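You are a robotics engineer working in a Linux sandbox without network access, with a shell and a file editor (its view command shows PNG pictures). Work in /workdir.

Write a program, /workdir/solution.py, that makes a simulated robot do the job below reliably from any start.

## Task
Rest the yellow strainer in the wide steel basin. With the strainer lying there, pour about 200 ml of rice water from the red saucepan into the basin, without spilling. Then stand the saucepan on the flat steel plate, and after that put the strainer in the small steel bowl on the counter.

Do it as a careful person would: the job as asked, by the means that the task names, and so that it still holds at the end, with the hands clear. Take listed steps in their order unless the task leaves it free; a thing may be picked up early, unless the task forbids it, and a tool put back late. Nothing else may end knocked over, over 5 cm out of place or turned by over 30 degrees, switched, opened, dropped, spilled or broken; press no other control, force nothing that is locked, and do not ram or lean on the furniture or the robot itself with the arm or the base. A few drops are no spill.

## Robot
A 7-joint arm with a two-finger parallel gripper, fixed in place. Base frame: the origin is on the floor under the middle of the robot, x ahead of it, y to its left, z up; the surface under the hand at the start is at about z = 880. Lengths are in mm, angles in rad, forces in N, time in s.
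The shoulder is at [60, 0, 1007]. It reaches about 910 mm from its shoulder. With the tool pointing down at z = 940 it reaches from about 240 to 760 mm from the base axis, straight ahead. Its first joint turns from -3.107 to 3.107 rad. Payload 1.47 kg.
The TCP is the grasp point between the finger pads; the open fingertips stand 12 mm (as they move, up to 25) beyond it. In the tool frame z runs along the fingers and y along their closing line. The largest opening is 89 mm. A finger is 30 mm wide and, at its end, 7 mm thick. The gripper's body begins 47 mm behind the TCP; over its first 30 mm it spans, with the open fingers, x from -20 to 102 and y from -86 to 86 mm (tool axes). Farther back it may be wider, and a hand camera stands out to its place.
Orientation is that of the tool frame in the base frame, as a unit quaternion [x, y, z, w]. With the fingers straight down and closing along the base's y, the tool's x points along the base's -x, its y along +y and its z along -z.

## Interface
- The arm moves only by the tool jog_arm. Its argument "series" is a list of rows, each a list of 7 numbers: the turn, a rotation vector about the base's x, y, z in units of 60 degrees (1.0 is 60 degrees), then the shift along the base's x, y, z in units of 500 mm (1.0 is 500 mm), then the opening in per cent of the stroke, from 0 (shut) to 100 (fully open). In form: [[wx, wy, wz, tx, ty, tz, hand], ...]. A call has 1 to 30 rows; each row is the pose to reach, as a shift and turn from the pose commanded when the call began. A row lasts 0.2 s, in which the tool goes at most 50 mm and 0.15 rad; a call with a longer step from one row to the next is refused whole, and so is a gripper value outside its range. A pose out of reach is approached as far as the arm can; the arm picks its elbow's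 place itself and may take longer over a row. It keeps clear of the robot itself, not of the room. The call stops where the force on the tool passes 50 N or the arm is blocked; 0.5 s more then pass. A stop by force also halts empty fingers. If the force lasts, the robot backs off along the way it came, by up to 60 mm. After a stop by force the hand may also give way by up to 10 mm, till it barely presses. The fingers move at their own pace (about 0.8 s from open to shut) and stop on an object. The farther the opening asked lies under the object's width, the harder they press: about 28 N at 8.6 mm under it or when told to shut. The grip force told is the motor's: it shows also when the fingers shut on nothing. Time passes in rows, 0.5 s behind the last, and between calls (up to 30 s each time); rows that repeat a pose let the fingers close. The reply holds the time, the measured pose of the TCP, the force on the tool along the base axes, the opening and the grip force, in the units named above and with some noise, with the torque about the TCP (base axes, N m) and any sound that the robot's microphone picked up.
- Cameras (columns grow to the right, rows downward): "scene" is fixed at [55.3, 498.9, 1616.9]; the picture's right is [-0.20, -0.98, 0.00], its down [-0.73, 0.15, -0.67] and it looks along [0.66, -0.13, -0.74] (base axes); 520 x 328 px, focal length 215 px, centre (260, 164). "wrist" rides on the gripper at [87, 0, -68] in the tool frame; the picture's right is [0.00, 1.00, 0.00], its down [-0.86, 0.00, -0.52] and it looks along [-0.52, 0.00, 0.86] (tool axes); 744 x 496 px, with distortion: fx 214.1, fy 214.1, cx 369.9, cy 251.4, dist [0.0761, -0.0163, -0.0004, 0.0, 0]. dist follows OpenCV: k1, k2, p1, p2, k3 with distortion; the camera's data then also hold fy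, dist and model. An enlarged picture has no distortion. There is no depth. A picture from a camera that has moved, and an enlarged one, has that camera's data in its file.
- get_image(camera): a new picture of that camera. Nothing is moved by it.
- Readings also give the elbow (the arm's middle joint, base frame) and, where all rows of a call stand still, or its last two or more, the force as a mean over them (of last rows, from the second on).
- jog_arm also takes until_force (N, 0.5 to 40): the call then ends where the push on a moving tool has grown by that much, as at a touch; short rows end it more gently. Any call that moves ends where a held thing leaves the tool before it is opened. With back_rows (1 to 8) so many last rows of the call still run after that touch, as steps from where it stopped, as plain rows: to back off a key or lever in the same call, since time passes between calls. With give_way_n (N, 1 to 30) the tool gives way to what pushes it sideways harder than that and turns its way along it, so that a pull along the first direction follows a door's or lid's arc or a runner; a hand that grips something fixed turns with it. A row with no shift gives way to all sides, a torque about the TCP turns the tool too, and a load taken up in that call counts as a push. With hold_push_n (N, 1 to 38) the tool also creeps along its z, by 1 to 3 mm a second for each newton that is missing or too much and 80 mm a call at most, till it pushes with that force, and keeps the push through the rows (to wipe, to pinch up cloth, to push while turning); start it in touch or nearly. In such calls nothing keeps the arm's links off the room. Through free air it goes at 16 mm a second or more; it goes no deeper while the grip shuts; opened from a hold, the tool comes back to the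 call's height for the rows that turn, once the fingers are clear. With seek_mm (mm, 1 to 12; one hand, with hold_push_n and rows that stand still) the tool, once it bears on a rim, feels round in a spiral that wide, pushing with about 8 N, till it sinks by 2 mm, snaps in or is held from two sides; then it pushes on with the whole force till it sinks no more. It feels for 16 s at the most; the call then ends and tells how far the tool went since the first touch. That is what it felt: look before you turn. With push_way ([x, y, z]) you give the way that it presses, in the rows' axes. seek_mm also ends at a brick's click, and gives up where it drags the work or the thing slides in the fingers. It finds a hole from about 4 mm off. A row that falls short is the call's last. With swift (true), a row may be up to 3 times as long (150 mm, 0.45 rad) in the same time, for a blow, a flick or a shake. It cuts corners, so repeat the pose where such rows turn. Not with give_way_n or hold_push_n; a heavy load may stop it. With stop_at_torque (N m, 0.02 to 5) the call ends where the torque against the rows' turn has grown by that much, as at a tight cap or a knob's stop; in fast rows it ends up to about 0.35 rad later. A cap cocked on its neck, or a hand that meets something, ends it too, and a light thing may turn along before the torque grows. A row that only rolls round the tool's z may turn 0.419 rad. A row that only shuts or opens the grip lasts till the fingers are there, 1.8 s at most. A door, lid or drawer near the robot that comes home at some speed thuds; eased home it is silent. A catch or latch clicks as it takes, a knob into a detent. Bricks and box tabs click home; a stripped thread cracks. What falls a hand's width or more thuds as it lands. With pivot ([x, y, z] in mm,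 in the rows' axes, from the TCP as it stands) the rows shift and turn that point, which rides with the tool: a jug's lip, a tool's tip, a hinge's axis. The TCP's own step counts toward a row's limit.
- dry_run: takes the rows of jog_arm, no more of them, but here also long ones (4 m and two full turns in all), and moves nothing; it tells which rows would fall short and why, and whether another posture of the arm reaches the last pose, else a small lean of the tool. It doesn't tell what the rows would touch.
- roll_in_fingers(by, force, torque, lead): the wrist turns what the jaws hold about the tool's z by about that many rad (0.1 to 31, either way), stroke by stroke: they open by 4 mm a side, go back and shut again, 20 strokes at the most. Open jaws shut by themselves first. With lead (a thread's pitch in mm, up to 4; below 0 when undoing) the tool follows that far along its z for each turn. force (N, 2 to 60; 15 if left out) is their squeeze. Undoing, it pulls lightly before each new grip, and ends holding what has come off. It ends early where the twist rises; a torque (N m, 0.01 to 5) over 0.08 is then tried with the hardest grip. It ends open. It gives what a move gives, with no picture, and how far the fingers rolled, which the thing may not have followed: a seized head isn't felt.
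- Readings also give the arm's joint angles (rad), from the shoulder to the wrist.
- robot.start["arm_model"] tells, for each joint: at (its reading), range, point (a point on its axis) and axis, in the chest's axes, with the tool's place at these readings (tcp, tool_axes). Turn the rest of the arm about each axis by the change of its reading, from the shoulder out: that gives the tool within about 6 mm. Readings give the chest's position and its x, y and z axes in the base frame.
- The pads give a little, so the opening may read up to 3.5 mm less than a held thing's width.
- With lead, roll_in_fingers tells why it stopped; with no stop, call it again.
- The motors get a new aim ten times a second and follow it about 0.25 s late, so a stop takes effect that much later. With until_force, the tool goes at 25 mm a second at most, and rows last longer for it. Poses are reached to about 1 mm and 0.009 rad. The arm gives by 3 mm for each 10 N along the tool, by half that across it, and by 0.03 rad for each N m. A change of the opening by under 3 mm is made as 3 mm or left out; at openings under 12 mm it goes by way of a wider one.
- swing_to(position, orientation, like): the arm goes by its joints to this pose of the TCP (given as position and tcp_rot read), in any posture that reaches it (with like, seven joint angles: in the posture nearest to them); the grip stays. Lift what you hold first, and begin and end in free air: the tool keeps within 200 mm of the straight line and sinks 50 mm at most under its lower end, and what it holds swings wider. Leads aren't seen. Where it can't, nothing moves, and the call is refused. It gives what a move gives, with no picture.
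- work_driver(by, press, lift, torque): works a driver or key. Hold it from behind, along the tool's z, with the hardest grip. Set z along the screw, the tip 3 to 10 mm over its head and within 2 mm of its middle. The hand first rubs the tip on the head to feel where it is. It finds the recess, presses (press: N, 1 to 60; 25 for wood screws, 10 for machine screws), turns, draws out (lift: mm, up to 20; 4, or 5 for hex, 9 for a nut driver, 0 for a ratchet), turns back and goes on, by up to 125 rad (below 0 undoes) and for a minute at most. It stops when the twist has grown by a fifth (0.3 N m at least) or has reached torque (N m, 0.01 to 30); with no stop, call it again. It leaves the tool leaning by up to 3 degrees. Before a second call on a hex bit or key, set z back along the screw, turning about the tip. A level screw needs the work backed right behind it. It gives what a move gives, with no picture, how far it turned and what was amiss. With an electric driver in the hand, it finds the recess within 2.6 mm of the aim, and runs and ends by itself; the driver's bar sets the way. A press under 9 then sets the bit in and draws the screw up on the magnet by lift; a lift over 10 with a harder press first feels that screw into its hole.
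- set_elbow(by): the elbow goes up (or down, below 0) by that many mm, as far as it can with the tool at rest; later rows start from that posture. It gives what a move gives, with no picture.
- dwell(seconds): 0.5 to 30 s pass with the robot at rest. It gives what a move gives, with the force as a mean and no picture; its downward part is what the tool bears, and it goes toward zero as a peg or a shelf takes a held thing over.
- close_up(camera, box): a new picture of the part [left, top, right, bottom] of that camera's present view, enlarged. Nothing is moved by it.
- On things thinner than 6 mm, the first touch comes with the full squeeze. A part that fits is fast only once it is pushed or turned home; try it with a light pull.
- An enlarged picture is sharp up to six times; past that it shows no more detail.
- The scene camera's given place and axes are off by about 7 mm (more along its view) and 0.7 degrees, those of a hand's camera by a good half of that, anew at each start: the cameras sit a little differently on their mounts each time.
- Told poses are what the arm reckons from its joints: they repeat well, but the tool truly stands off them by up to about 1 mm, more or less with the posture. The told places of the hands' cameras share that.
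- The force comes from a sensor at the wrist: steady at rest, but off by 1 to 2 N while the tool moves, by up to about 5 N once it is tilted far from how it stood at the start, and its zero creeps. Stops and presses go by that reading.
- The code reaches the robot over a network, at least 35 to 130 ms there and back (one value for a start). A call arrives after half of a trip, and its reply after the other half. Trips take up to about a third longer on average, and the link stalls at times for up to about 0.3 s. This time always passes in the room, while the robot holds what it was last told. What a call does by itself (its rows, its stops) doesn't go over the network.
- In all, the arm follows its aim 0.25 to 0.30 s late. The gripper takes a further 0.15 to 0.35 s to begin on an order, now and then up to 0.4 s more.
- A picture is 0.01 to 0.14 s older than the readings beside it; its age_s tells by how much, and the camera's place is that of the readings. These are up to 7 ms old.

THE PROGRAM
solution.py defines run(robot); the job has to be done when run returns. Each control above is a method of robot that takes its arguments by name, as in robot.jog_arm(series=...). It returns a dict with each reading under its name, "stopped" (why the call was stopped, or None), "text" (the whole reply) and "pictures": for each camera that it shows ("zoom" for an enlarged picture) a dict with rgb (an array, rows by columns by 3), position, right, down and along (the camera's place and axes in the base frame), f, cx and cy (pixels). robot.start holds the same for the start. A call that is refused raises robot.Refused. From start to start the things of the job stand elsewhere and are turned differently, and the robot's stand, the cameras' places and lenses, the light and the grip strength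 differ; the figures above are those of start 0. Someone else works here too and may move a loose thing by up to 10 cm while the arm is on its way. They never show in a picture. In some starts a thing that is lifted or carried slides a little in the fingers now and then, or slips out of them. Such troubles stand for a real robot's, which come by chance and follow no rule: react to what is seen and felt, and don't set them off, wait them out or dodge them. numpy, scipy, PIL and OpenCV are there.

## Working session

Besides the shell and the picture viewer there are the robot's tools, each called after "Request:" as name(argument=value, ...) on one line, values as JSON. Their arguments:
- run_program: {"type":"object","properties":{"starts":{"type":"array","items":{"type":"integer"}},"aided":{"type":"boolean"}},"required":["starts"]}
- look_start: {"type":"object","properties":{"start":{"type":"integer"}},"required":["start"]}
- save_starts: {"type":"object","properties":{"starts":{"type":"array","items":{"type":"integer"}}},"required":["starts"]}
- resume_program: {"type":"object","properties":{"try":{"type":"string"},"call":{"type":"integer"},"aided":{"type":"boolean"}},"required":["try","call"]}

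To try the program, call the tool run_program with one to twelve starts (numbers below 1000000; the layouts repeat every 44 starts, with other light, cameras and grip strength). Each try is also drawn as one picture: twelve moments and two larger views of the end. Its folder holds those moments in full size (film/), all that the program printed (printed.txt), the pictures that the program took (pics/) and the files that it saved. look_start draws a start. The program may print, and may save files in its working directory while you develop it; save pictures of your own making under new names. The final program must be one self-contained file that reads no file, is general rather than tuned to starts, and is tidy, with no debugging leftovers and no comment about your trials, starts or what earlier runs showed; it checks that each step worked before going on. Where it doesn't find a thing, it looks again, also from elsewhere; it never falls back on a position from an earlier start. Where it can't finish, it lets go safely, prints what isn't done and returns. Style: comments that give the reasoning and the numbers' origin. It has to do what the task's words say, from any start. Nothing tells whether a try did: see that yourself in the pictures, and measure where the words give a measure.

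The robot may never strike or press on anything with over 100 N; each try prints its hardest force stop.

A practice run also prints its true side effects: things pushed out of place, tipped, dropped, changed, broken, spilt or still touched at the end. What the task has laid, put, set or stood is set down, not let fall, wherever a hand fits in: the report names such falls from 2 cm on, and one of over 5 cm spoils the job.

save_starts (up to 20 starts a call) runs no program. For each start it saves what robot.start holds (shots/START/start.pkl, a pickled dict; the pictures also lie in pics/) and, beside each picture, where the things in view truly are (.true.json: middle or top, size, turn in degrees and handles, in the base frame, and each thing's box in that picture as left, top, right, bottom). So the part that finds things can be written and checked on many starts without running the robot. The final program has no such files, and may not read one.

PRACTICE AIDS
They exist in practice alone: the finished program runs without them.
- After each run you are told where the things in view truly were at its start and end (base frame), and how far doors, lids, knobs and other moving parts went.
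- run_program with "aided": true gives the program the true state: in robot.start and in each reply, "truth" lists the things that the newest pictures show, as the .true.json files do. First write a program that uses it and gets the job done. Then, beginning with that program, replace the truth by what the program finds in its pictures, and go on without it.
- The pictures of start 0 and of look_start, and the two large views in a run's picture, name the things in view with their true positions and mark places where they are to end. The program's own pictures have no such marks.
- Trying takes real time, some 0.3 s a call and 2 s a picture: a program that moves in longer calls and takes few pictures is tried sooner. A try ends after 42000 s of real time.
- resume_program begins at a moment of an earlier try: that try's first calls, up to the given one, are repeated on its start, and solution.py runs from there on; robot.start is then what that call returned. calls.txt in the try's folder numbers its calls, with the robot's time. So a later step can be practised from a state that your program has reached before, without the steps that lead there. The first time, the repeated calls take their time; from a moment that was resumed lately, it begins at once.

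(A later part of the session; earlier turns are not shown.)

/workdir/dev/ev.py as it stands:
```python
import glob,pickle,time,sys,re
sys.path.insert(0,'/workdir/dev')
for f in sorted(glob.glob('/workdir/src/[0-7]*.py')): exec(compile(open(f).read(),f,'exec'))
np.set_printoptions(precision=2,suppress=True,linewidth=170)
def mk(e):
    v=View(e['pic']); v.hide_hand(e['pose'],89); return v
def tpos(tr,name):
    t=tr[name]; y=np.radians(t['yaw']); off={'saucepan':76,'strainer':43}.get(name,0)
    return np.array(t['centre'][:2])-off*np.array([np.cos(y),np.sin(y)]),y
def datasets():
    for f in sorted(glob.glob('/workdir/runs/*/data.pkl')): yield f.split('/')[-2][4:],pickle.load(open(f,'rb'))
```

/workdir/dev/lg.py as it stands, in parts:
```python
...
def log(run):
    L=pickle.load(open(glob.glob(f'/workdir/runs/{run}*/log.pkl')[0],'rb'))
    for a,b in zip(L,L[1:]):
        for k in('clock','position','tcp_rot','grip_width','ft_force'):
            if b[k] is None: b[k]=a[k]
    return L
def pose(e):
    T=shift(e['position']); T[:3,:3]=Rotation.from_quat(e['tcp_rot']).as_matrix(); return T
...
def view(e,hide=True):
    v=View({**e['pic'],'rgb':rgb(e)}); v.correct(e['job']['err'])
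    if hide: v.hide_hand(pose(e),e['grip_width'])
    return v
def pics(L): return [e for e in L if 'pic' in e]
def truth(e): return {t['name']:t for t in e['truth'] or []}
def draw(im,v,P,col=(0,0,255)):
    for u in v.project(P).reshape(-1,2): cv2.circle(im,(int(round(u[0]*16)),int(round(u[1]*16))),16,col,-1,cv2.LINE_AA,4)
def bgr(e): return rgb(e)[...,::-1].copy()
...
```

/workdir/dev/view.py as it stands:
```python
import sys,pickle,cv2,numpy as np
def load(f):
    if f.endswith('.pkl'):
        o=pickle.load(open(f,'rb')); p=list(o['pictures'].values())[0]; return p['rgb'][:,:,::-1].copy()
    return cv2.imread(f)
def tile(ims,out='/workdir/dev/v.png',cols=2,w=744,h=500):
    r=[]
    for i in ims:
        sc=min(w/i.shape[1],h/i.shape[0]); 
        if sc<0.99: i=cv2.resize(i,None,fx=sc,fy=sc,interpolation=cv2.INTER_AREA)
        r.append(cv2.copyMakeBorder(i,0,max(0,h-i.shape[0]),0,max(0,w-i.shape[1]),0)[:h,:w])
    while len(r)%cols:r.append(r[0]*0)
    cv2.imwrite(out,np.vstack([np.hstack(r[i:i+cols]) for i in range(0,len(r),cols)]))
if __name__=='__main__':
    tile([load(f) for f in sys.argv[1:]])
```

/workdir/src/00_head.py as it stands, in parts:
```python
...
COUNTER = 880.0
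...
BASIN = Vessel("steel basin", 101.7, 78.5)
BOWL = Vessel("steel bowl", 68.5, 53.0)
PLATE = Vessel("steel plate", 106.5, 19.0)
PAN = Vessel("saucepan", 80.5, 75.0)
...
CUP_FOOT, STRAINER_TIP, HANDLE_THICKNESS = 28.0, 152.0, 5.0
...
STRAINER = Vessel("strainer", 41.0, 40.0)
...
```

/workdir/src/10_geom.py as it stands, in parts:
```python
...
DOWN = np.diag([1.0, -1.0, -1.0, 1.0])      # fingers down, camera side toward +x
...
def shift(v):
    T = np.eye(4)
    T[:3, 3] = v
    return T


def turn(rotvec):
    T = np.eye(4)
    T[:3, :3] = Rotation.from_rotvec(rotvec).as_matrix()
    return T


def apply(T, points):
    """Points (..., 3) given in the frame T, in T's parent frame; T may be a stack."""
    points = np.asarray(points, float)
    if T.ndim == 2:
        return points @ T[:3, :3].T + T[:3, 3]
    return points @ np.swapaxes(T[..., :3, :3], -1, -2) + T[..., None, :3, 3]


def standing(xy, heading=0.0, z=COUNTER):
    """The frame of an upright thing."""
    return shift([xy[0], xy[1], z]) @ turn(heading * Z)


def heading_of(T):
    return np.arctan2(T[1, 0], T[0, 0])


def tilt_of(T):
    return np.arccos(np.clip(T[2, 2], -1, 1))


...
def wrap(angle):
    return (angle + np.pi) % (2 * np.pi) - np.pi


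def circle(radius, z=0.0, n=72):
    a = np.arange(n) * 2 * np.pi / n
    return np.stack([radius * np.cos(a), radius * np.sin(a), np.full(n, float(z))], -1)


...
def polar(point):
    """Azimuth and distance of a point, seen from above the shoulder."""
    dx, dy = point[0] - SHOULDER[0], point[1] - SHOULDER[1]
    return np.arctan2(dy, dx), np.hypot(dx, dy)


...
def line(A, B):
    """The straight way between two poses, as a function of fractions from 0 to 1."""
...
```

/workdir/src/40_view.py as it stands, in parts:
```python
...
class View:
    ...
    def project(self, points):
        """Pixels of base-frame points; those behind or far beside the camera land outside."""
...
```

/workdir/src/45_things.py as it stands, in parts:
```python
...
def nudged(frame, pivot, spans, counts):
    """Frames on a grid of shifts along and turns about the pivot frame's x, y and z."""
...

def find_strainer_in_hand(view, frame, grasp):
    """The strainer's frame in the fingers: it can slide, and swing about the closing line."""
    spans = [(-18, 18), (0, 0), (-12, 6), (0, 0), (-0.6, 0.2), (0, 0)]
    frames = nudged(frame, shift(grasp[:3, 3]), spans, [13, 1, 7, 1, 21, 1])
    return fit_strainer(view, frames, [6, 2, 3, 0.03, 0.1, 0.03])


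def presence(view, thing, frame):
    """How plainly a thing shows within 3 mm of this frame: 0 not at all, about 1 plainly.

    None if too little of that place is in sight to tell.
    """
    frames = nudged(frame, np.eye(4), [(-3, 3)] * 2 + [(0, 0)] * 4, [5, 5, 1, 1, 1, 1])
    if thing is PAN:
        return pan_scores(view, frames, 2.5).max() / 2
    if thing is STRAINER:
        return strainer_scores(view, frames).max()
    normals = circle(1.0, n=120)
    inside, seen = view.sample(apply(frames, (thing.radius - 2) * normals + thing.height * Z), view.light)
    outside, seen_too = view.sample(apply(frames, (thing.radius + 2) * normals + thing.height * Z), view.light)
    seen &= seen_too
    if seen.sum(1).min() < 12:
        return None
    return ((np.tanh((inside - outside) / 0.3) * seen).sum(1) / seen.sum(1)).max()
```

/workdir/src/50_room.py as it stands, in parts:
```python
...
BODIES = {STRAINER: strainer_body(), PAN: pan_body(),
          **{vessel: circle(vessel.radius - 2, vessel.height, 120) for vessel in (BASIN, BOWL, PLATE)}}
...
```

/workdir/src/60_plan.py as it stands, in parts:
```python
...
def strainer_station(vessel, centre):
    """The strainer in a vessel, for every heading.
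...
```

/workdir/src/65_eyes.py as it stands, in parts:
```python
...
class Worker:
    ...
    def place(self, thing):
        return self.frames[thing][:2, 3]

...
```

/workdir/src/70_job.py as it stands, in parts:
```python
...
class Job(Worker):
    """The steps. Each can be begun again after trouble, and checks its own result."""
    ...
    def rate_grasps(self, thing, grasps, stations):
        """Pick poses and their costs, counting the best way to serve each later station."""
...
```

View /workdir/dev/v.png

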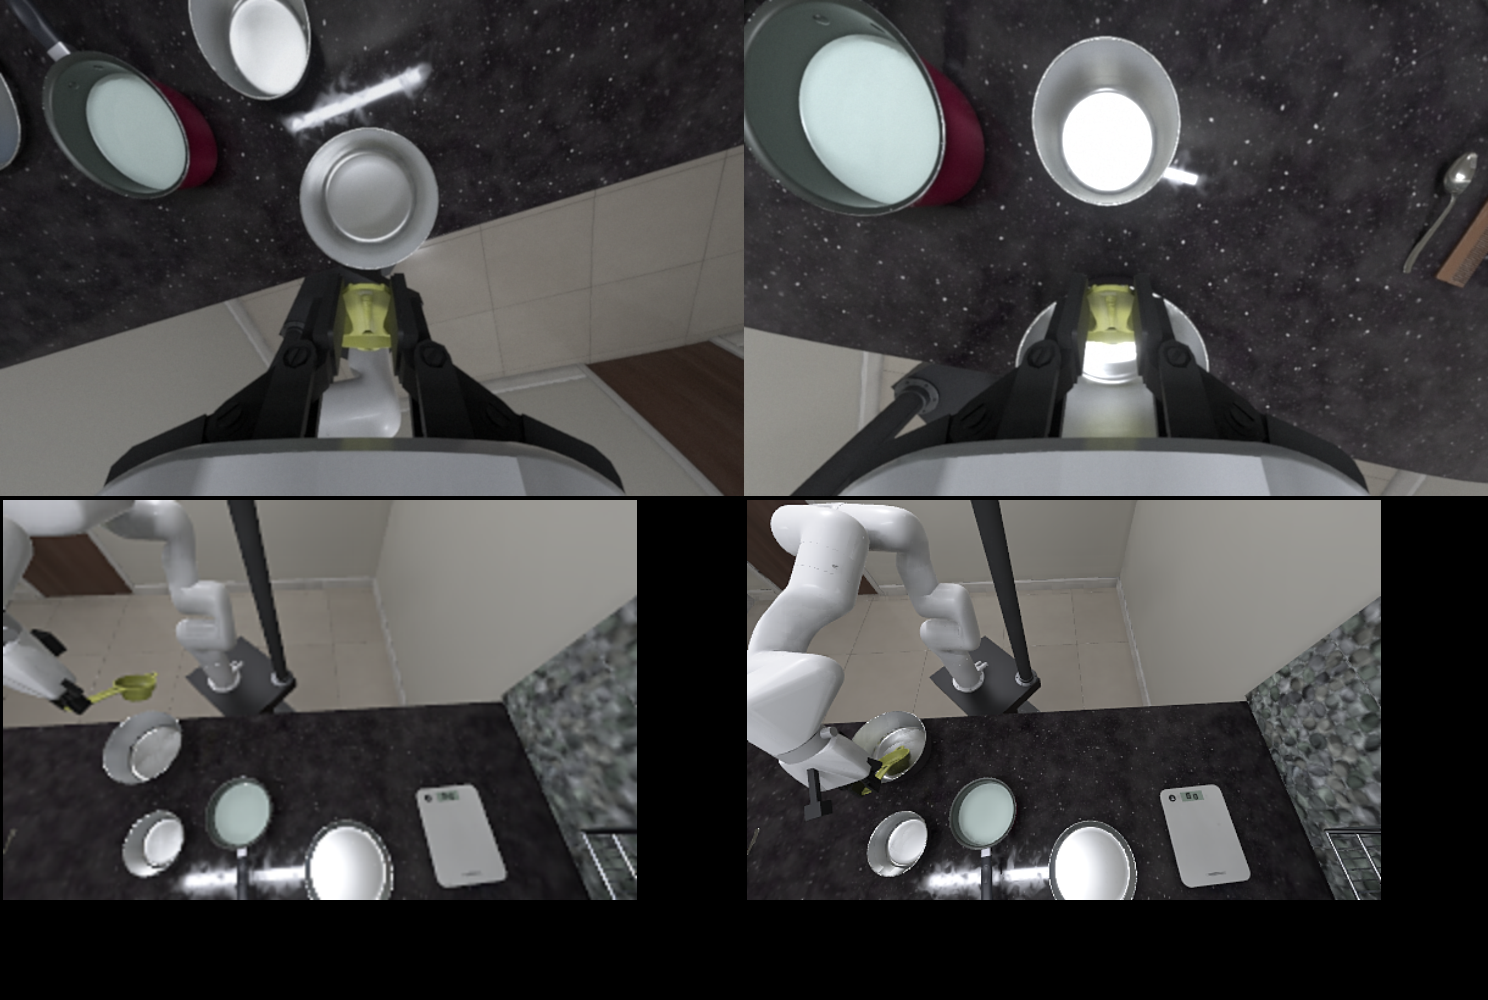

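```bash
cd /workdir; python3 - <<'E'
exec(open('dev/lg.py').read().split("if __name__")[0])
for r in ['018_start0','018_start1','018_start2','018_start3']:
    L=log(r)
    for i,e in enumerate(L):
        if 'pic' in e and e['job']['held']:
            t=truth(e).get(e['job']['held']); T=pose(e)@np.linalg.inv(e['job']['grasp'])
            if t is None: print(r,i,'none'); continue
            c=apply(T,[43,0,-20] if e['job']['held']=='strainer' else [76,0,42])
            print(r,i,round(e['clock']),e['job']['held'],'tilt',t['tilt'],round(np.degrees(tilt_of(T))),'d',(np.array(t['centre'])-c).round(),e['grip_width'],e['grasp_force'],'side',np.round(e['job']['grasp'][0,0],1))
E
cat dev/t7.py | head -40
```

```text
018_start0 23 45 strainer tilt 0 0 d [-0. -0. -1.] 25.2 None side -1.0
018_start0 26 49 strainer tilt 18 19 d [ 1. -1. -1.] 25.2 None side -1.0
018_start0 29 55 strainer tilt 19 18 d [-1.  0. -1.] 25.2 None side -1.0
018_start0 49 93 saucepan tilt 0 0 d [ 0. -2. -1.] 10.4 None side -0.9
018_start0 55 109 saucepan tilt 0 0 d [-2.  0. -1.] 10.4 None side -0.9
018_start0 58 115 saucepan tilt 1 0 d [ 0. -1. -8.] 9.9 None side -0.9
018_start0 60 116 saucepan tilt 1 0 d [-0.  0. -0.] 9.9 None side -0.9
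018_start0 78 168 saucepan tilt 2 0 d [ 3. -0. -6.] 9.6 None side -0.9
018_start0 83 176 saucepan tilt 3 0 d [  3.   2. -11.] 9.6 None side -0.9
018_start0 85 177 saucepan tilt 1 0 d [3. 2. 0.] 9.6 None side -0.9
018_start0 107 213 strainer tilt 18 18 d [2. 1. 0.] 25.2 None side -0.8
018_start0 110 220 strainer tilt 0 4 d [ 1.  0. -3.] 25.2 None side -0.8
018_start0 115 227 strainer tilt 7 0 d [-0.  2. -8.] 25.2 None side -0.8
018_start0 117 229 strainer tilt 3 0 d [ 0. -0.  1.] 25.2 None side -0.8
018_start1 25 48 strainer tilt 0 0 d [-0.  1. -0.] 25.3 None side 1.0
018_start1 28 53 strainer tilt 37 10 d [ 20.   9. -49.] 25.5 None side 1.0
018_start1 31 57 strainer tilt 48 18 d [ 17.  28. -47.] 25.5 None side 1.0
018_start1 36 64 strainer tilt 35 10 d [ 19.   9. -47.] 25.5 None side 1.0
018_start1 39 68 strainer tilt 44 19 d [ 14.  24. -44.] 25.5 None side 1.0
018_start1 44 75 strainer tilt 34 9 d [ 17.   9. -45.] 25.5 None side 1.0
018_start1 47 78 strainer tilt 43 18 d [ 12.  22. -42.] 25.5 None side 1.0
018_start1 52 86 strainer tilt 35 9 d [ 19.   9. -48.] 25.5 None side 1.0
018_start1 55 89 strainer tilt 49 18 d [ 17.  29. -47.] 25.5 None side 1.0
018_start1 60 96 strainer tilt 38 10 d [ 20.  10. -49.] 25.5 None side 1.0
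018_start1 63 99 strainer tilt 47 19 d [ 14.  26. -46.] 25.5 None side 1.0
018_start2 23 47 strainer tilt 0 0 d [ 2. -0.  0.] 25.2 None side 0.9
018_start2 26 52 strainer tilt 7 10 d [ 1.  0. -5.] 25.2 None side 0.9
018_start2 29 56 strainer tilt 22 19 d [ 4. -1. -4.] 25.2 None side 0.9
018_start2 50 92 saucepan tilt 0 0 d [ 0.  1. -1.] 10.9 None side 1.0
018_start2 55 103 saucepan tilt 1 0 d [-0.  1.  2.] 10.9 None side 1.0
018_start2 58 109 saucepan tilt 1 0 d [-1. -0. -0.] 10.9 None side 1.0
018_start2 60 110 saucepan tilt 0 0 d [-0.  1.  2.] 10.9 None side 1.0
018_start2 76 153 saucepan tilt 0 0 d [-1.  0.  1.] 10.9 None side 1.0
018_start2 81 169 saucepan tilt 2 0 d [ 1. -1. -4.] 10.9 None side 1.0
018_start2 83 170 saucepan tilt 1 0 d [ 1. -2.  2.] 10.9 None side 1.0
018_start2 107 212 strainer tilt 19 18 d [0. 1. 2.] 25.2 None side 1.0
018_start2 110 216 strainer tilt 17 15 d [ 0. -1.  3.] 25.2 None side 1.0
018_start2 115 227 strainer tilt 6 1 d [ 0.  1. -3.] 25.2 None side 1.0
018_start3 31 57 strainer tilt 0 0 d [-0.  0.  1.] 25.2 None side 0.8
018_start3 37 67 strainer tilt 25 25 d [-1.  0.  1.] 25.2 None side 0.8
018_start3 40 73 strainer tilt 19 19 d [-1. -0. -1.] 25.2 None side 0.8
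018_start3 61 111 saucepan tilt 0 0 d [-1. -2.  0.] 10.8 None side -1.0
018_start3 64 120 saucepan tilt 0 0 d [-2. -1. -0.] 10.8 None side -1.0
018_start3 67 126 saucepan tilt 0 0 d [-0. -2. -0.] 10.8 None side -1.0
018_start3 85 178 saucepan tilt 0 0 d [ 1. -2. -1.] 10.8 None side -1.0
018_start3 88 184 saucepan tilt 0 0 d [ 3. -2.  0.] 10.8 None side -1.0
018_start3 90 186 saucepan tilt 0 0 d [-1. -1. -0.] 10.8 None side -1.0
018_start3 111 222 strainer tilt 18 17 d [-0.  1.  1.] 25.2 None side -1.0
018_start3 116 233 strainer tilt 31 24 d [-4.  0. 13.] 25.2 None side -1.0
018_start3 121 242 strainer tilt 8 0 d [ 0.  0. 14.] 25.2 None side -1.0
exec(open('/workdir/dev/ev.py').read())
for name,d in datasets():
    vs=[mk(d[k]) for k in d if k.startswith('survey')]; tr=d['scene']['truth']; t=time.time()
    pl=find_vessels(vs); print(name,[int(np.linalg.norm(p-tpos(tr,V.name)[0])) for V,p in pl.items()],end=' ')
    # cross fits
    for V in (BASIN,PLATE,PAN,BOWL):
        for W in (BASIN,PLATE,PAN,BOWL):
            n=sum((r:=find_rim(v,V,tpos(tr,W.name)[0],40)) is not None for v in vs)
            if n and V is not W: print(V.name[-5:],'@',W.name[-5:],n,end='; ')
    print(f'{time.time()-t:.1f}')
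```

```bash
cd /workdir && cat dev/t8.py; python3 - <<'E'
exec(open('dev/lg.py').read().split("if __name__")[0])
ims=[]
for r,idx in [('018_start0',(23,115)),('018_start3',(111,121))]:
    L=log(r)
    for i in idx:
        e=L[i]; v=view(e); T=pose(e)@np.linalg.inv(e['job']['grasp']); F=find_strainer_in_hand(v,T,e['job']['grasp'])
        im=bgr(e); draw(im,v,apply(T,BODIES[STRAINER]),(255,0,0))
        if F is not None: draw(im,v,apply(F,BODIES[STRAINER])); D=np.linalg.inv(T)@F; print(D[:3,3].round(1),np.degrees(Rotation.from_matrix(D[:3,:3]).as_rotvec()).round(1))
        else: print(None)
        ims.append(im)
tile(ims)
E
```

```text
exec(open('/workdir/dev/lg.py').read())
ims=[]
for run in sys.argv[1].split(','):
  L=log(run); P=pics(L)
  for n,e in enumerate(P):
    j=e['job']
    if not j['held']: continue
    v=view(e); im=bgr(e); F0=pose(e)@np.linalg.inv(j['grasp']); t=truth(e).get(j['held']); t0=time.time()
    if j['held']=='saucepan': F,sc=find_pan_in_hand(v,F0,j['grasp']); pts=circle(80.5,75); mid=[76,0,42]
    else: F,sc=find_strainer_in_hand(v,F0,j['grasp']),0; pts=strainer_outline()[0]; mid=[43,0,-20]
    if F is not None:
        draw(im,v,apply(F,pts)); print(n,j['held'],f'{sc:.2f}','moved',(np.linalg.inv(F0)@F)[:3,3].round(1),'err',t and (apply(F,mid)-t['centre']).round(1),f'tilt {np.degrees(tilt_of(F)):.1f}',t and t['tilt'],f'{time.time()-t0:.1f}')
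    else: print(n,j['held'],sc,None)
    if len(sys.argv)>2 and str(n) in sys.argv[2].split(','): ims.append(im)
if ims: tile(ims)
[-0.2  0.8  4.1] [ 0.1  2.  -0.1]
[  1.6   0.5 -11.9] [-0.1 -4.2  0. ]
[  0.    0.2 -19.6] [ 0.  -8.6  0.1]
[ 0.3 -0.1 -4.6] [ 0.  -1.8  0. ]
```

View /workdir/dev/v.png

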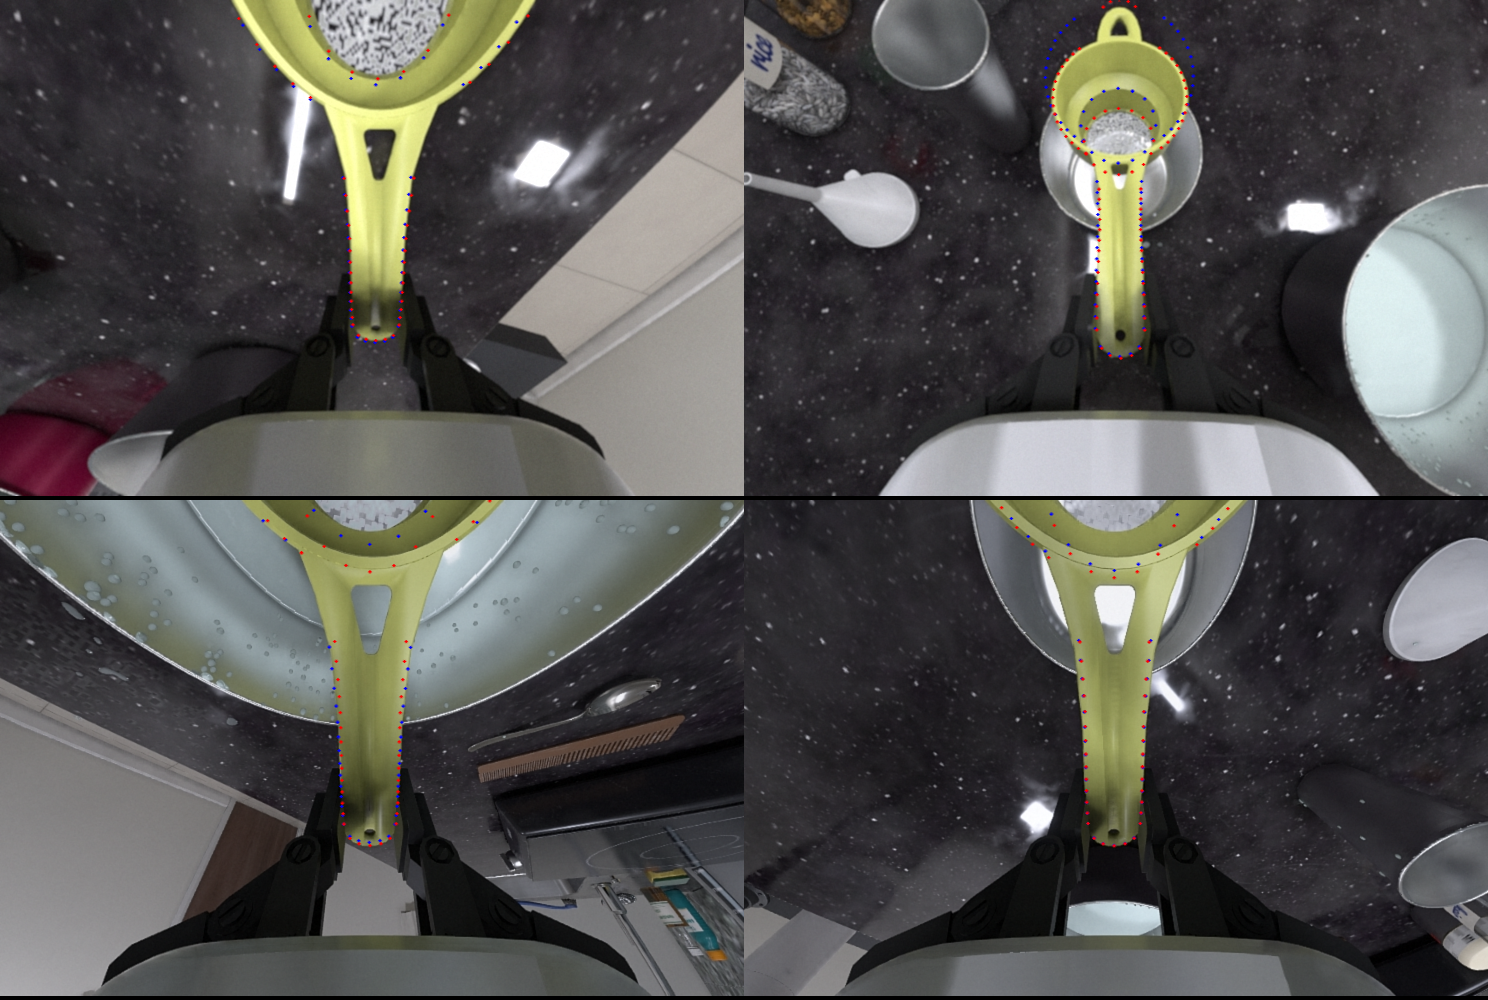

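```bash
cd /workdir && python3 - <<'E'
import re
s=open('src/45_things.py').read()
a=s.index('def find_strainer_in_hand'); b=s.index('def presence')
s=s[:a]+'''def find_strainer_in_hand(view, frame, grasp):
    """The strainer's frame in the fingers: it can slide, and swing about the closing line.

    It may be seen edge-on between the fingers, so its whole shadow is matched, not its outline.
    """
    parts = [np.r_[circle(STRAINER.radius, 0, 24), circle(CUP_FOOT, -STRAINER.height, 12)]]
    parts += [np.array([(x, side * half, z) for x, half in ends for side in (1, -1)
                        for z in (0, -HANDLE_THICKNESS)]) for ends in STRAINER_PIECES]
    cuts = np.cumsum([len(part) for part in parts])[:-1]
    votes = (np.clip((view.yellow - 0.2) / 0.06, -1, 1) * view.free)[::2, ::2].copy()

    def score(pixels):
        shadow = np.zeros(votes.shape, np.uint8)
        for part in np.split(pixels, cuts):
            cv2.fillConvexPoly(shadow, cv2.convexHull(part), 1, shift=3)
        return cv2.mean(votes, shadow)[0] * cv2.countNonZero(shadow)

    pinch, slide, swing = shift(grasp[:3, 3] * X), 12, (-1.4, 0.4)
    for counts in ([5, 1, 1, 1, 31, 1], [7, 1, 1, 1, 13, 1]):
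        frames = nudged(frame, pinch, [(-slide, slide), *[(0, 0)] * 3, swing, (0, 0)], counts)
        pixels = (4 * view.project(apply(frames, np.concatenate(parts)))).astype(np.int32)
        scores = np.array([score(candidate) for candidate in pixels])
        frame, slide, swing = frames[scores.argmax()], 6, (-0.09, 0.09)
    return frame if scores.max() > 0.5 * votes[votes > 0].sum() else None


'''+s[b:]
open('src/45_things.py','w').write(s)
open('src/00_head.py','a').write('STRAINER_PIECES = [((-62, 5), (-38, 11)), ((35, 21), (58, 12)), ((58, 12), (145, 13), (152, 7))]\n')
E
cat > dev/t9.py <<'E'
exec(open('/workdir/dev/lg.py').read().split("if __name__")[0])
ims=[]
for run in sys.argv[1].split(','):
  L=log(run); G=None
  for i,e in enumerate(L):
    if 'pic' not in e: continue
    j=e['job']
    if j['held']!='strainer': G=None; continue
    if G is None: G=j['grasp']
    v=view(e); im=bgr(e); F0=pose(e)@np.linalg.inv(G); t=truth(e).get(j['held']); t0=time.time()
    F=find_strainer_in_hand(v,F0,G); mid=[43,0,-20]
    if F is not None:
        D=np.linalg.inv(F0)@F
        draw(im,v,apply(F,BODIES[STRAINER])); print(run,i,f'side {G[0,0]:.1f} swing {np.degrees(Rotation.from_matrix(D[:3,:3]).as_rotvec()[1]):.0f} slide {apply(D,[130,0,0])[0]-130:.0f}','err',t and (apply(F,mid)-t['centre']).round(),f'tilt {np.degrees(tilt_of(F)):.0f}',t and t['tilt'],f'{time.time()-t0:.1f}s')
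    else: print(run,i,None)
    if len(sys.argv)>2 and f'{run[-1]}:{i}' in sys.argv[2].split(','):
        im[v.free<0.5]//=2; ims.append(im); ims.append(cv2.cvtColor(np.clip(v.yellow*500,0,255).astype(np.uint8),cv2.COLOR_GRAY2BGR))
if ims: tile(ims)
E
python3 dev/t9.py 018_start0,018_start1,018_start2,018_start3 1:31,3:111
```

```text
018_start0 23 side -1.0 swing -0 slide 0 err [0. 0. 1.] tilt 0 0 0.0s
018_start0 26 side -1.0 swing 1 slide 0 err [-1.  1.  2.] tilt 19 18 0.0s
018_start0 29 side -1.0 swing -0 slide 0 err [ 0. -1.  1.] tilt 18 19 0.0s
018_start0 107 side -0.8 swing 1 slide -2 err [-0.  1. -0.] tilt 17 18 0.0s
018_start0 110 side -0.8 swing -1 slide 2 err [-2.  1.  1.] tilt 3 0 0.0s
018_start0 115 side -0.8 swing -5 slide -2 err [ 0. -2. -1.] tilt 5 7 0.0s
018_start0 117 side -0.8 swing -5 slide -2 err [ 0. -3. -1.] tilt 1 3 0.0s
018_start1 25 side 1.0 swing 7 slide -6 err [-5.  5. 12.] tilt 8 0 0.0s
018_start1 28 side 1.0 swing -30 slide 6 err [ 9.  6. 14.] tilt 39 37 0.0s
018_start1 31 side 1.0 swing -36 slide 5 err [ 5. 11. 16.] tilt 54 48 0.0s
018_start1 36 side 1.0 swing -28 slide 4 err [ 8.  5. 12.] tilt 37 35 0.0s
018_start1 39 side 1.0 swing -28 slide 8 err [ 5.  9. 17.] tilt 46 44 0.0s
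018_start1 44 side 1.0 swing -26 slide 4 err [ 8.  4. 12.] tilt 35 34 0.0s
018_start1 47 side 1.0 swing -26 slide 4 err [ 4.  6. 14.] tilt 45 43 0.0s
018_start1 52 side 1.0 swing -29 slide 6 err [10.  5. 13.] tilt 38 35 0.0s
018_start1 55 side 1.0 swing -36 slide -5 err [2. 4. 6.] tilt 54 49 0.0s
018_start1 60 side 1.0 swing -30 slide 4 err [ 9.  5. 12.] tilt 40 38 0.0s
018_start1 63 side 1.0 swing -32 slide 6 err [ 7. 11. 14.] tilt 51 47 0.0s
018_start2 23 side 0.9 swing -15 slide -0 err [  5.   4. -21.] tilt 15 0 0.0s
018_start2 26 side 0.9 swing -18 slide -0 err [  3.   3. -22.] tilt 8 7 0.0s
018_start2 29 side 0.9 swing -15 slide -0 err [ 10.   1. -13.] tilt 34 22 0.0s
018_start2 107 side 1.0 swing 1 slide -8 err [-8. -1. -4.] tilt 17 19 0.0s
018_start2 110 side 1.0 swing 23 slide -12 err [-17. -13.  28.] tilt 7 17 0.0s
018_start2 115 side 1.0 swing 4 slide -12 err [11. -7.  9.] tilt 3 6 0.0s
018_start3 31 side 0.8 swing -36 slide -1 err [ -3. -26. -45.] tilt 35 0 0.0s
018_start3 37 side 0.8 swing 22 slide -0 err [11. -7. 29.] tilt 47 25 0.0s
018_start3 40 side 0.8 swing -56 slide 4 err [-37. -64. -37.] tilt 75 19 0.0s
018_start3 111 side -1.0 swing -6 slide -0 err [-2. -5. -9.] tilt 24 18 0.0s
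018_start3 116 side -1.0 swing -4 slide 0 err [ 2.  1. -7.] tilt 29 31 0.0s
018_start3 121 side -1.0 swing -5 slide -0 err [-1. -0. -9.] tilt 3 8 0.0s
```

```bash
cd /workdir && python3 - <<'E'
exec(open('dev/lg.py').read().split("if __name__")[0])
ims=[]
for r,idx in [('018_start1',(25,31)),('018_start2',(23,110)),('018_start3',(31,40))]:
    L=log(r)
    for i in idx:
        e=L[i]; v=view(e); T=pose(e)@np.linalg.inv(e['job']['grasp'])
        im=bgr(e); im[v.free<0.5]=im[v.free<0.5]*0.6+[60,0,0]; draw(im,v,apply(T,BODIES[STRAINER]),(0,0,255))
        ims.append(cv2.resize(im[230:480,270:470],None,fx=2,fy=2))
tile(ims,cols=3,w=400,h=500)
E
```

```text
(no output)
```

View /workdir/dev/v.png

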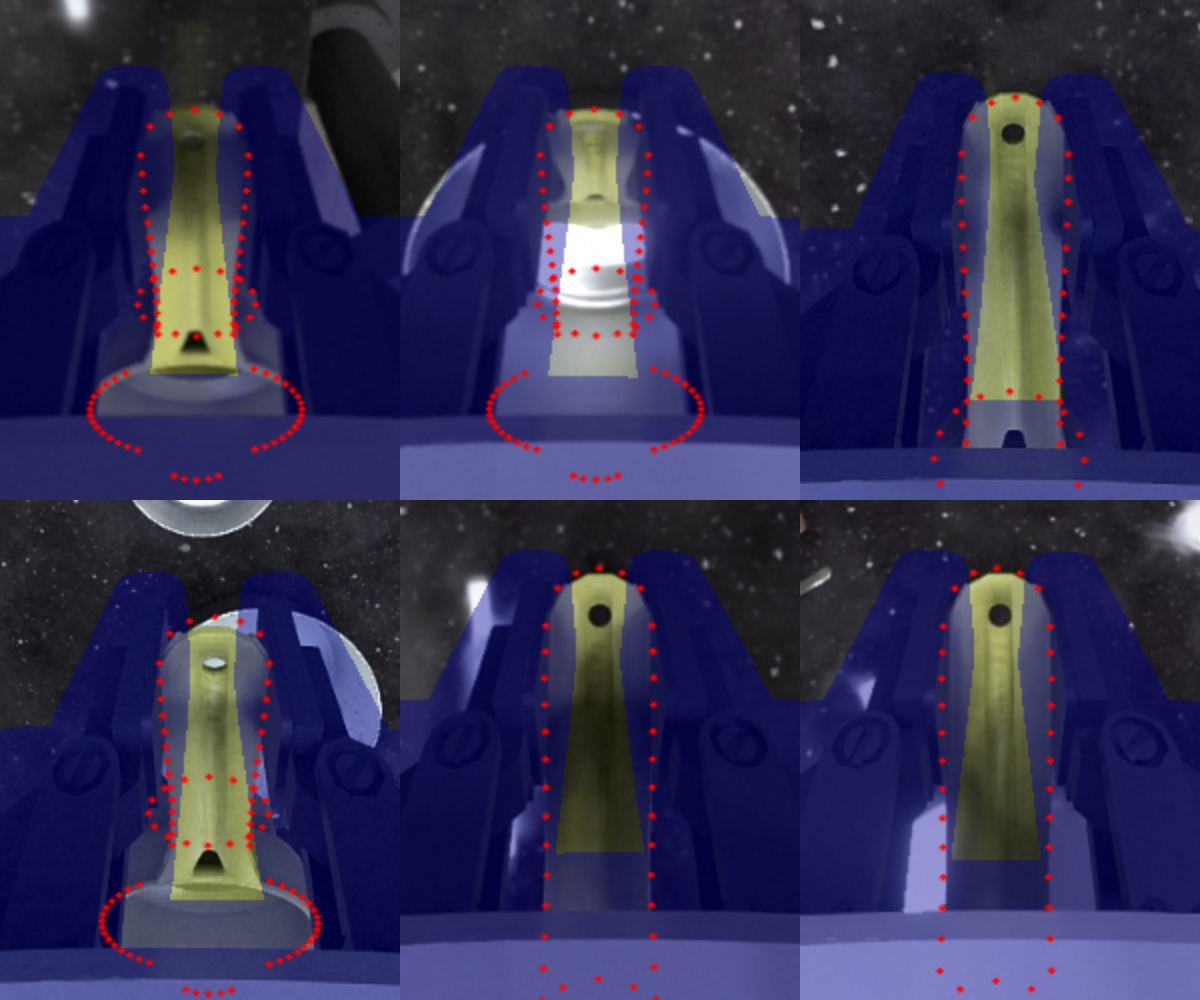

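```bash
cd /workdir && ls shots/0 shots/0/pics && cat > dev/off.py <<'E'
exec(open('/workdir/dev/ev.py').read())
import json
class Fake:
    class Refused(Exception): pass
    def __init__(s,n): s.start=pickle.load(open(f'/workdir/shots/{n}/start.pkl','rb'))
def truth_of(n):
    tr={}
    for f in glob.glob(f'/workdir/shots/{n}/pics/*.true.json'):
        d=json.load(open(f)); d=d if isinstance(d,list) else d.get('things',d)
        for t in d: tr[t['name']]=t
    return tr
def job_of(n):
    j=Job(Fake(n)); tr=truth_of(n)
    for th in BODIES:
        if th.name not in tr: return None
        p,y=tpos(tr,th.name); j.frames[th]=standing(p,y,COUNTER+(40 if th is STRAINER else 0))
    return j
E
cat > dev/t10.py <<'E'
exec(open('/workdir/dev/off.py').read())
for n in range(32):
    j=job_of(n)
    if j is None: print(n,'missing'); continue
    G=[(shift([130, 0, -2.5]) @ turn(flip * Z) @ DOWN @ turn(lean * Y) @ shift(-9.5 * Z), 0) for flip in (np.pi,0) for lean in np.radians([-15,0, 20, 35])]
    st=lambda g:(strainer_station(BASIN,j.place(BASIN))@g,0,[BASIN])
    c=j.rate_grasps(STRAINER,G,[st])[1]
    a,r=polar(j.place(STRAINER))
    print(n,f'r{r:.0f} h{np.degrees(wrap(heading_of(j.frames[STRAINER])-a)):.0f}',c.round(1),'basin',round(polar(j.place(BASIN))[1]),'bowl',round(polar(j.place(BOWL))[1]),'pan',round(polar(j.place(PAN))[1]),'plate',round(polar(j.place(PLATE))[1]))
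E
python3 dev/t10.py
```

```text
shots/0:
pics
start.pkl

shots/0/pics:
000_scene.json
000_scene.png
000_scene.true.json
000_wrist.json
000_wrist.png
000_wrist.true.json
0 r564 h162 [0.  0.1 0.4 1.3 0.7 1.6 2.9 3.4] basin 373 bowl 648 pan 618 plate 590
1 r432 h-42 [0.4 0.6 1.7 inf 0.5 0.2 0.4 1. ] basin 356 bowl 574 pan 544 plate 780
2 r555 h16 [3.9 4.8 inf inf inf 4.2 1.7 3. ] basin 440 bowl 659 pan 432 plate 706
3 r602 h-44 [1.7 inf inf inf inf inf 2.  2.4] basin 564 bowl 749 pan 451 plate 551
4 r658 h161 [0.5 0.3 0.2 2.1 1.8 1.8 2.8 inf] basin 448 bowl 717 pan 533 plate 846
5 r457 h-161 [inf inf inf 7.3 inf inf inf inf] basin 847 bowl 521 pan 475 plate 521
6 r636 h-23 [3.6 inf inf inf inf inf 2.4 3.6] basin 461 bowl 783 pan 526 plate 512
7 r515 h29 [1.3 2.3 inf inf inf 1.2 1.3 2. ] basin 320 bowl 689 pan 703 plate 451
8 r659 h-48 [inf inf inf inf inf inf 2.7 2.9] basin 467 bowl 729 pan 539 plate 749
9 r491 h45 [0.5 0.8 inf inf 1.2 0.8 0.8 1.2] basin 420 bowl 744 pan 540 plate 528
10 r583 h166 [0.2 0.3 0.5 1.6 1.5 2.6 3.9 4.3] basin 299 bowl 644 pan 402 plate 700
11 r503 h-151 [0.8 0.6 1.3 2.1 1.  0.8 2.1 2.7] basin 316 bowl 698 pan 698 plate 571
12 r514 h122 [0.9 0.8 0.9 1.  1.  1.1 1.2 1.3] basin 628 bowl 775 pan 364 plate 733
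13 r555 h122 [0.2 0.2 0.4 0.6 1.3 0.3 0.5 0.7] basin 381 bowl 690 pan 635 plate 622
14 r515 h160 [0.1 0.1 0.3 1.6 0.5 1.2 2.5 3.2] basin 409 bowl 703 pan 441 plate 684
15 r544 h-141 [0.1 0.1 0.3 0.7 0.4 0.4 0.6 1. ] basin 408 bowl 687 pan 707 plate 739
16 r640 h-148 [0.4 0.2 0.2 0.8 0.4 0.4 1.1 inf] basin 419 bowl 683 pan 478 plate 640
17 r554 h-1 [inf inf inf inf inf 5.7 1.7 3.2] basin 396 bowl 779 pan 384 plate 483
18 r607 h-140 [0.3 0.2 0.5 0.7 0.3 0.3 0.7 1.1] basin 313 bowl 694 pan 629 plate 494
19 r547 h-83 [0.5 0.5 0.9 1.1 0.5 0.4 0.7 0.8] basin 334 bowl 613 pan 483 plate 642
20 r533 h114 [0.3 0.4 0.5 0.6 0.2 0.3 0.6 0.7] basin 309 bowl 533 pan 532 plate 787
21 r526 h109 [0.2 0.2 0.4 0.6 0.2 0.2 0.5 0.6] basin 368 bowl 682 pan 490 plate 729
22 r534 h13 [4.2 5.1 inf inf inf 1.8 1.6 2.8] basin 498 bowl 791 pan 599 plate 699
23 r608 h-43 [1.7 inf inf inf inf inf 1.9 2.5] basin 355 bowl 663 pan 714 plate 615
24 r590 h-48 [1.5 5.9 inf inf inf 6.  1.7 2.1] basin 335 bowl 529 pan 631 plate 744
25 r694 h179 [0.7 0.5 0.4 3.1 inf inf inf inf] basin 418 bowl 777 pan 615 plate 732
26 r506 h-68 [0.3 0.5 0.7 5.2 0.7 0.6 0.5 0.8] basin 476 bowl 700 pan 564 plate 603
27 r585 h-85 [0.8 0.9 1.  2.5 1.  1.  1.  1.2] basin 529 bowl 797 pan 641 plate 853
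28 r615 h-179 [0.  0.  0.2 2.1 inf inf inf inf] basin 467 bowl 735 pan 496 plate 561
29 r441 h69 [0.3 0.3 0.5 0.8 0.1 0.1 0.4 0.7] basin 361 bowl 690 pan 703 plate 530
30 r571 h54 [1.2 1.4 inf inf inf 1.6 1.4 1.7] basin 490 bowl 809 pan 531 plate 612
31 r618 h128 [0.3 0.2 0.2 0.4 0.5 0.5 0.8 1.1] basin 519 bowl 800 pan 648 plate 527
```

```bash
cd /workdir && python3 - <<'E'
exec(open('dev/lg.py').read().split("if __name__")[0])
L=log('018_start0'); P=pics(L)
for k in('saucepan','steel basin'): print(truth(P[-5]).get(k))
print(list(truth(P[2])))
for r in ['018_start0','018_start2','018_start3']:
    L=log(r); G=None
    for i,e in enumerate(L):
        if 'pic' in e and e['job']['held']=='saucepan': G=e['job']['grasp']
        if 'pour' in e['stack'] and ('tilt' in e['stack'] or 'weigh' in e['stack']) and G is not None:
            print(r[-1],i,f"{e['clock']:.1f}",e['call'],f"{np.degrees(tilt_of(pose(e)@np.linalg.inv(G))):.1f}",e['mean force'],e['ft_force'],e['moment'],e['grip_width'])
E
cat runs/018_start0/printed.txt
```

```text
{'name': 'saucepan', 'centre': [536.0, 277.0, 926.0], 'size': [313.0, 161.0, 84.0], 'yaw': -87.0, 'tilt': 0, 'foot_top_z': [884.0, 968.0], 'handles': [[540.0, 189.0, 957.0]]}
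{'name': 'steel basin', 'centre': [420.0, -96.0, 919.0], 'size': [199.0, 199.0, 79.0], 'yaw': 165.0, 'tilt': 0, 'foot_top_z': [880.0, 959.0]}
['strainer', 'steel basin', 'saucepan', 'steel plate', 'steel bowl']
0 61 119.8 jog_arm 13.8 None [-0.1, -0.3, -8.0] [0.64, -0.13, 0.01] 9.9
0 62 122.4 dwell 13.8 [-0.18, -0.21, -8.41] [-0.2, -0.2, -8.4] [0.62, -0.13, 0.02] 9.9
0 63 124.2 jog_arm 24.2 None [0.0, -0.6, -8.3] [0.6, -0.1, 0.0] 9.9
0 64 128.4 jog_arm 34.3 None [0.0, -1.0, -7.9] [0.58, -0.09, 0.0] 9.9
0 65 132.4 jog_arm 13.9 None [0.1, 0.1, -7.2] [0.53, -0.1, 0.0] 9.9
0 66 135.0 dwell 14.0 [-0.07, -0.03, -7.21] [-0.1, 0.1, -7.4] [0.52, -0.12, 0.0] 9.9
0 67 137.6 jog_arm 31.7 None [0.0, -0.9, -7.4] [0.56, -0.1, 0.0] 9.9
0 68 141.0 jog_arm 39.4 None [0.1, -1.3, -7.0] [0.52, -0.1, 0.0] 9.9
0 69 145.4 jog_arm 13.9 None [-0.1, -0.1, -6.6] [0.51, -0.13, 0.01] 9.9
0 70 147.9 dwell 14.0 [-0.12, -0.19, -6.59] [-0.2, -0.3, -6.7] [0.52, -0.14, 0.01] 9.9
0 71 151.2 jog_arm 36.4 None [-0.1, -1.3, -6.7] [0.51, -0.1, 0.0] 9.6
0 72 153.2 jog_arm 40.8 None [-0.2, -1.3, -6.5] [0.5, -0.11, -0.01] 9.6
0 73 157.8 jog_arm 14.0 None [0.1, -0.2, -6.0] [0.5, -0.1, 0.0] 9.6
0 74 160.3 dwell 14.0 [-0.07, -0.24, -5.95] [0.2, -0.2, -5.9] [0.48, -0.08, 0.0] 9.6
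0 75 162.8 jog_arm 0.1 None [-0.6, 0.8, -5.6] [0.38, -0.14, 0.01] 9.6
2 61 113.4 jog_arm 13.8 None [-0.4, 0.1, -8.3] [0.02, 0.5, 0.0] 10.9
2 62 116.2 dwell 13.8 [-0.37, 0.07, -8.27] [-0.3, 0.1, -8.2] [0.03, 0.52, 0.0] 10.9
2 63 118.1 jog_arm 22.7 None [0.2, 0.0, -8.3] [0.0, 0.59, 0.0] 10.9
2 64 122.2 jog_arm 32.8 None [0.0, 0.3, -7.7] [-0.07, 0.45, 0.01] 10.9
2 65 126.0 jog_arm 14.0 None [0.1, -0.2, -7.4] [0.05, 0.54, 0.0] 10.9
2 66 128.6 dwell 14.1 [0.0, 0.09, -7.71] [-0.1, 0.2, -7.6] [0.0, 0.52, 0.0] 10.9
2 67 131.1 jog_arm 29.7 None [0.4, 0.2, -7.4] [-0.04, 0.5, 0.0] 10.9
2 68 134.8 jog_arm 38.4 None [-0.3, 0.3, -6.8] [-0.04, 0.37, -0.01] 10.9
2 69 139.3 jog_arm 14.2 None [0.2, 0.2, -6.1] [-0.02, 0.51, 0.0] 10.9
2 70 141.9 dwell 14.2 [0.04, 0.11, -6.29] [0.0, 0.2, -6.2] [-0.02, 0.47, 0.0] 10.9
2 71 144.4 jog_arm 0.2 None [0.5, 0.9, -6.4] [-0.04, 0.52, -0.02] 10.9
3 68 129.0 jog_arm 14.0 None [0.0, 0.1, -7.9] [0.54, 0.04, 0.01] 10.8
3 69 131.6 dwell 14.0 [-0.03, -0.07, -8.15] [-0.2, 0.0, -8.3] [0.55, 0.01, 0.01] 10.8
3 70 133.3 jog_arm 22.0 None [-0.7, -0.3, -8.0] [0.58, -0.07, -0.02] 10.8
3 71 137.1 jog_arm 31.4 None [-0.1, -0.1, -8.3] [0.53, 0.0, 0.0] 10.8
3 72 141.0 jog_arm 14.2 None [0.6, -0.5, -8.1] [0.6, 0.09, 0.03] 10.8
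3 73 143.6 dwell 14.1 [-0.2, -0.36, -7.67] [-0.1, -0.4, -7.7] [0.62, 0.01, 0.01] 10.8
3 74 146.1 jog_arm 28.6 None [0.0, -0.5, -7.3] [0.52, 0.0, 0.0] 10.8
3 75 149.5 jog_arm 36.8 None [-0.2, -0.3, -7.1] [0.41, -0.02, 0.0] 10.8
3 76 153.8 jog_arm 14.2 None [-0.1, -0.6, -6.1] [0.53, -0.05, 0.01] 10.8
3 77 156.4 dwell 14.0 [-0.11, -0.38, -6.44] [0.0, -0.5, -6.3] [0.55, 0.01, 0.01] 10.8
3 78 159.5 jog_arm 33.9 None [-0.1, -0.4, -6.3] [0.43, -0.02, -0.01] 10.8
3 79 161.1 jog_arm 36.9 None [0.0, 0.1, -6.3] [0.35, -0.03, 0.0] 10.8
3 80 165.5 jog_arm 14.0 None [-0.1, -0.7, -6.3] [0.58, -0.02, 0.02] 10.8
3 81 168.1 dwell 14.0 [-0.18, -0.45, -6.16] [-0.3, -0.7, -6.2] [0.56, -0.05, 0.0] 10.8
3 82 170.5 jog_arm 0.2 None [0.2, -0.5, -6.7] [0.54, 0.02, 0.01] 10.8
   45 took strainer phi0 lean[-0.  0.] w25.2 0.33N g27.8
   93 took saucepan phi-115 lean[-11.   0.] w10.4 8.36N g28.3
  115 slid saucepan [ 1.  1. -5.] 1deg
  tip 34.6 water 495 -> kept 340 poured 122
  tip 39.6 water 340 -> kept 263 poured 186
  tip 40.7 water 263 -> kept 248 poured 251
  168 slid saucepan [ 0.  0. -4.] 1deg
  176 slid saucepan [ 1.  1. -5.] 2deg
  213 took strainer phi0 lean[ -0. -35.] w25.2 0.19N g27.8
  227 slid strainer [ 1.  1. -2.] 4deg
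end 245 128 calls 28 pics str0.9 bas1.0 sau1.3 bas1.0 bas1.0 pla1.0 pla1.0 str0.9 bow1.0 bow1.0
```

```bash
cd /workdir && python3 - <<'E'
exec(open('dev/lg.py').read().split("if __name__")[0])
ims=[]
for r,idx in [('018_start0',(60,78)),('018_start2',(60,76))]:
    L=log(r)
    for i in idx: ims.append(bgr(L[i]))
tile(ims)
E
```

```text
(no output)
```

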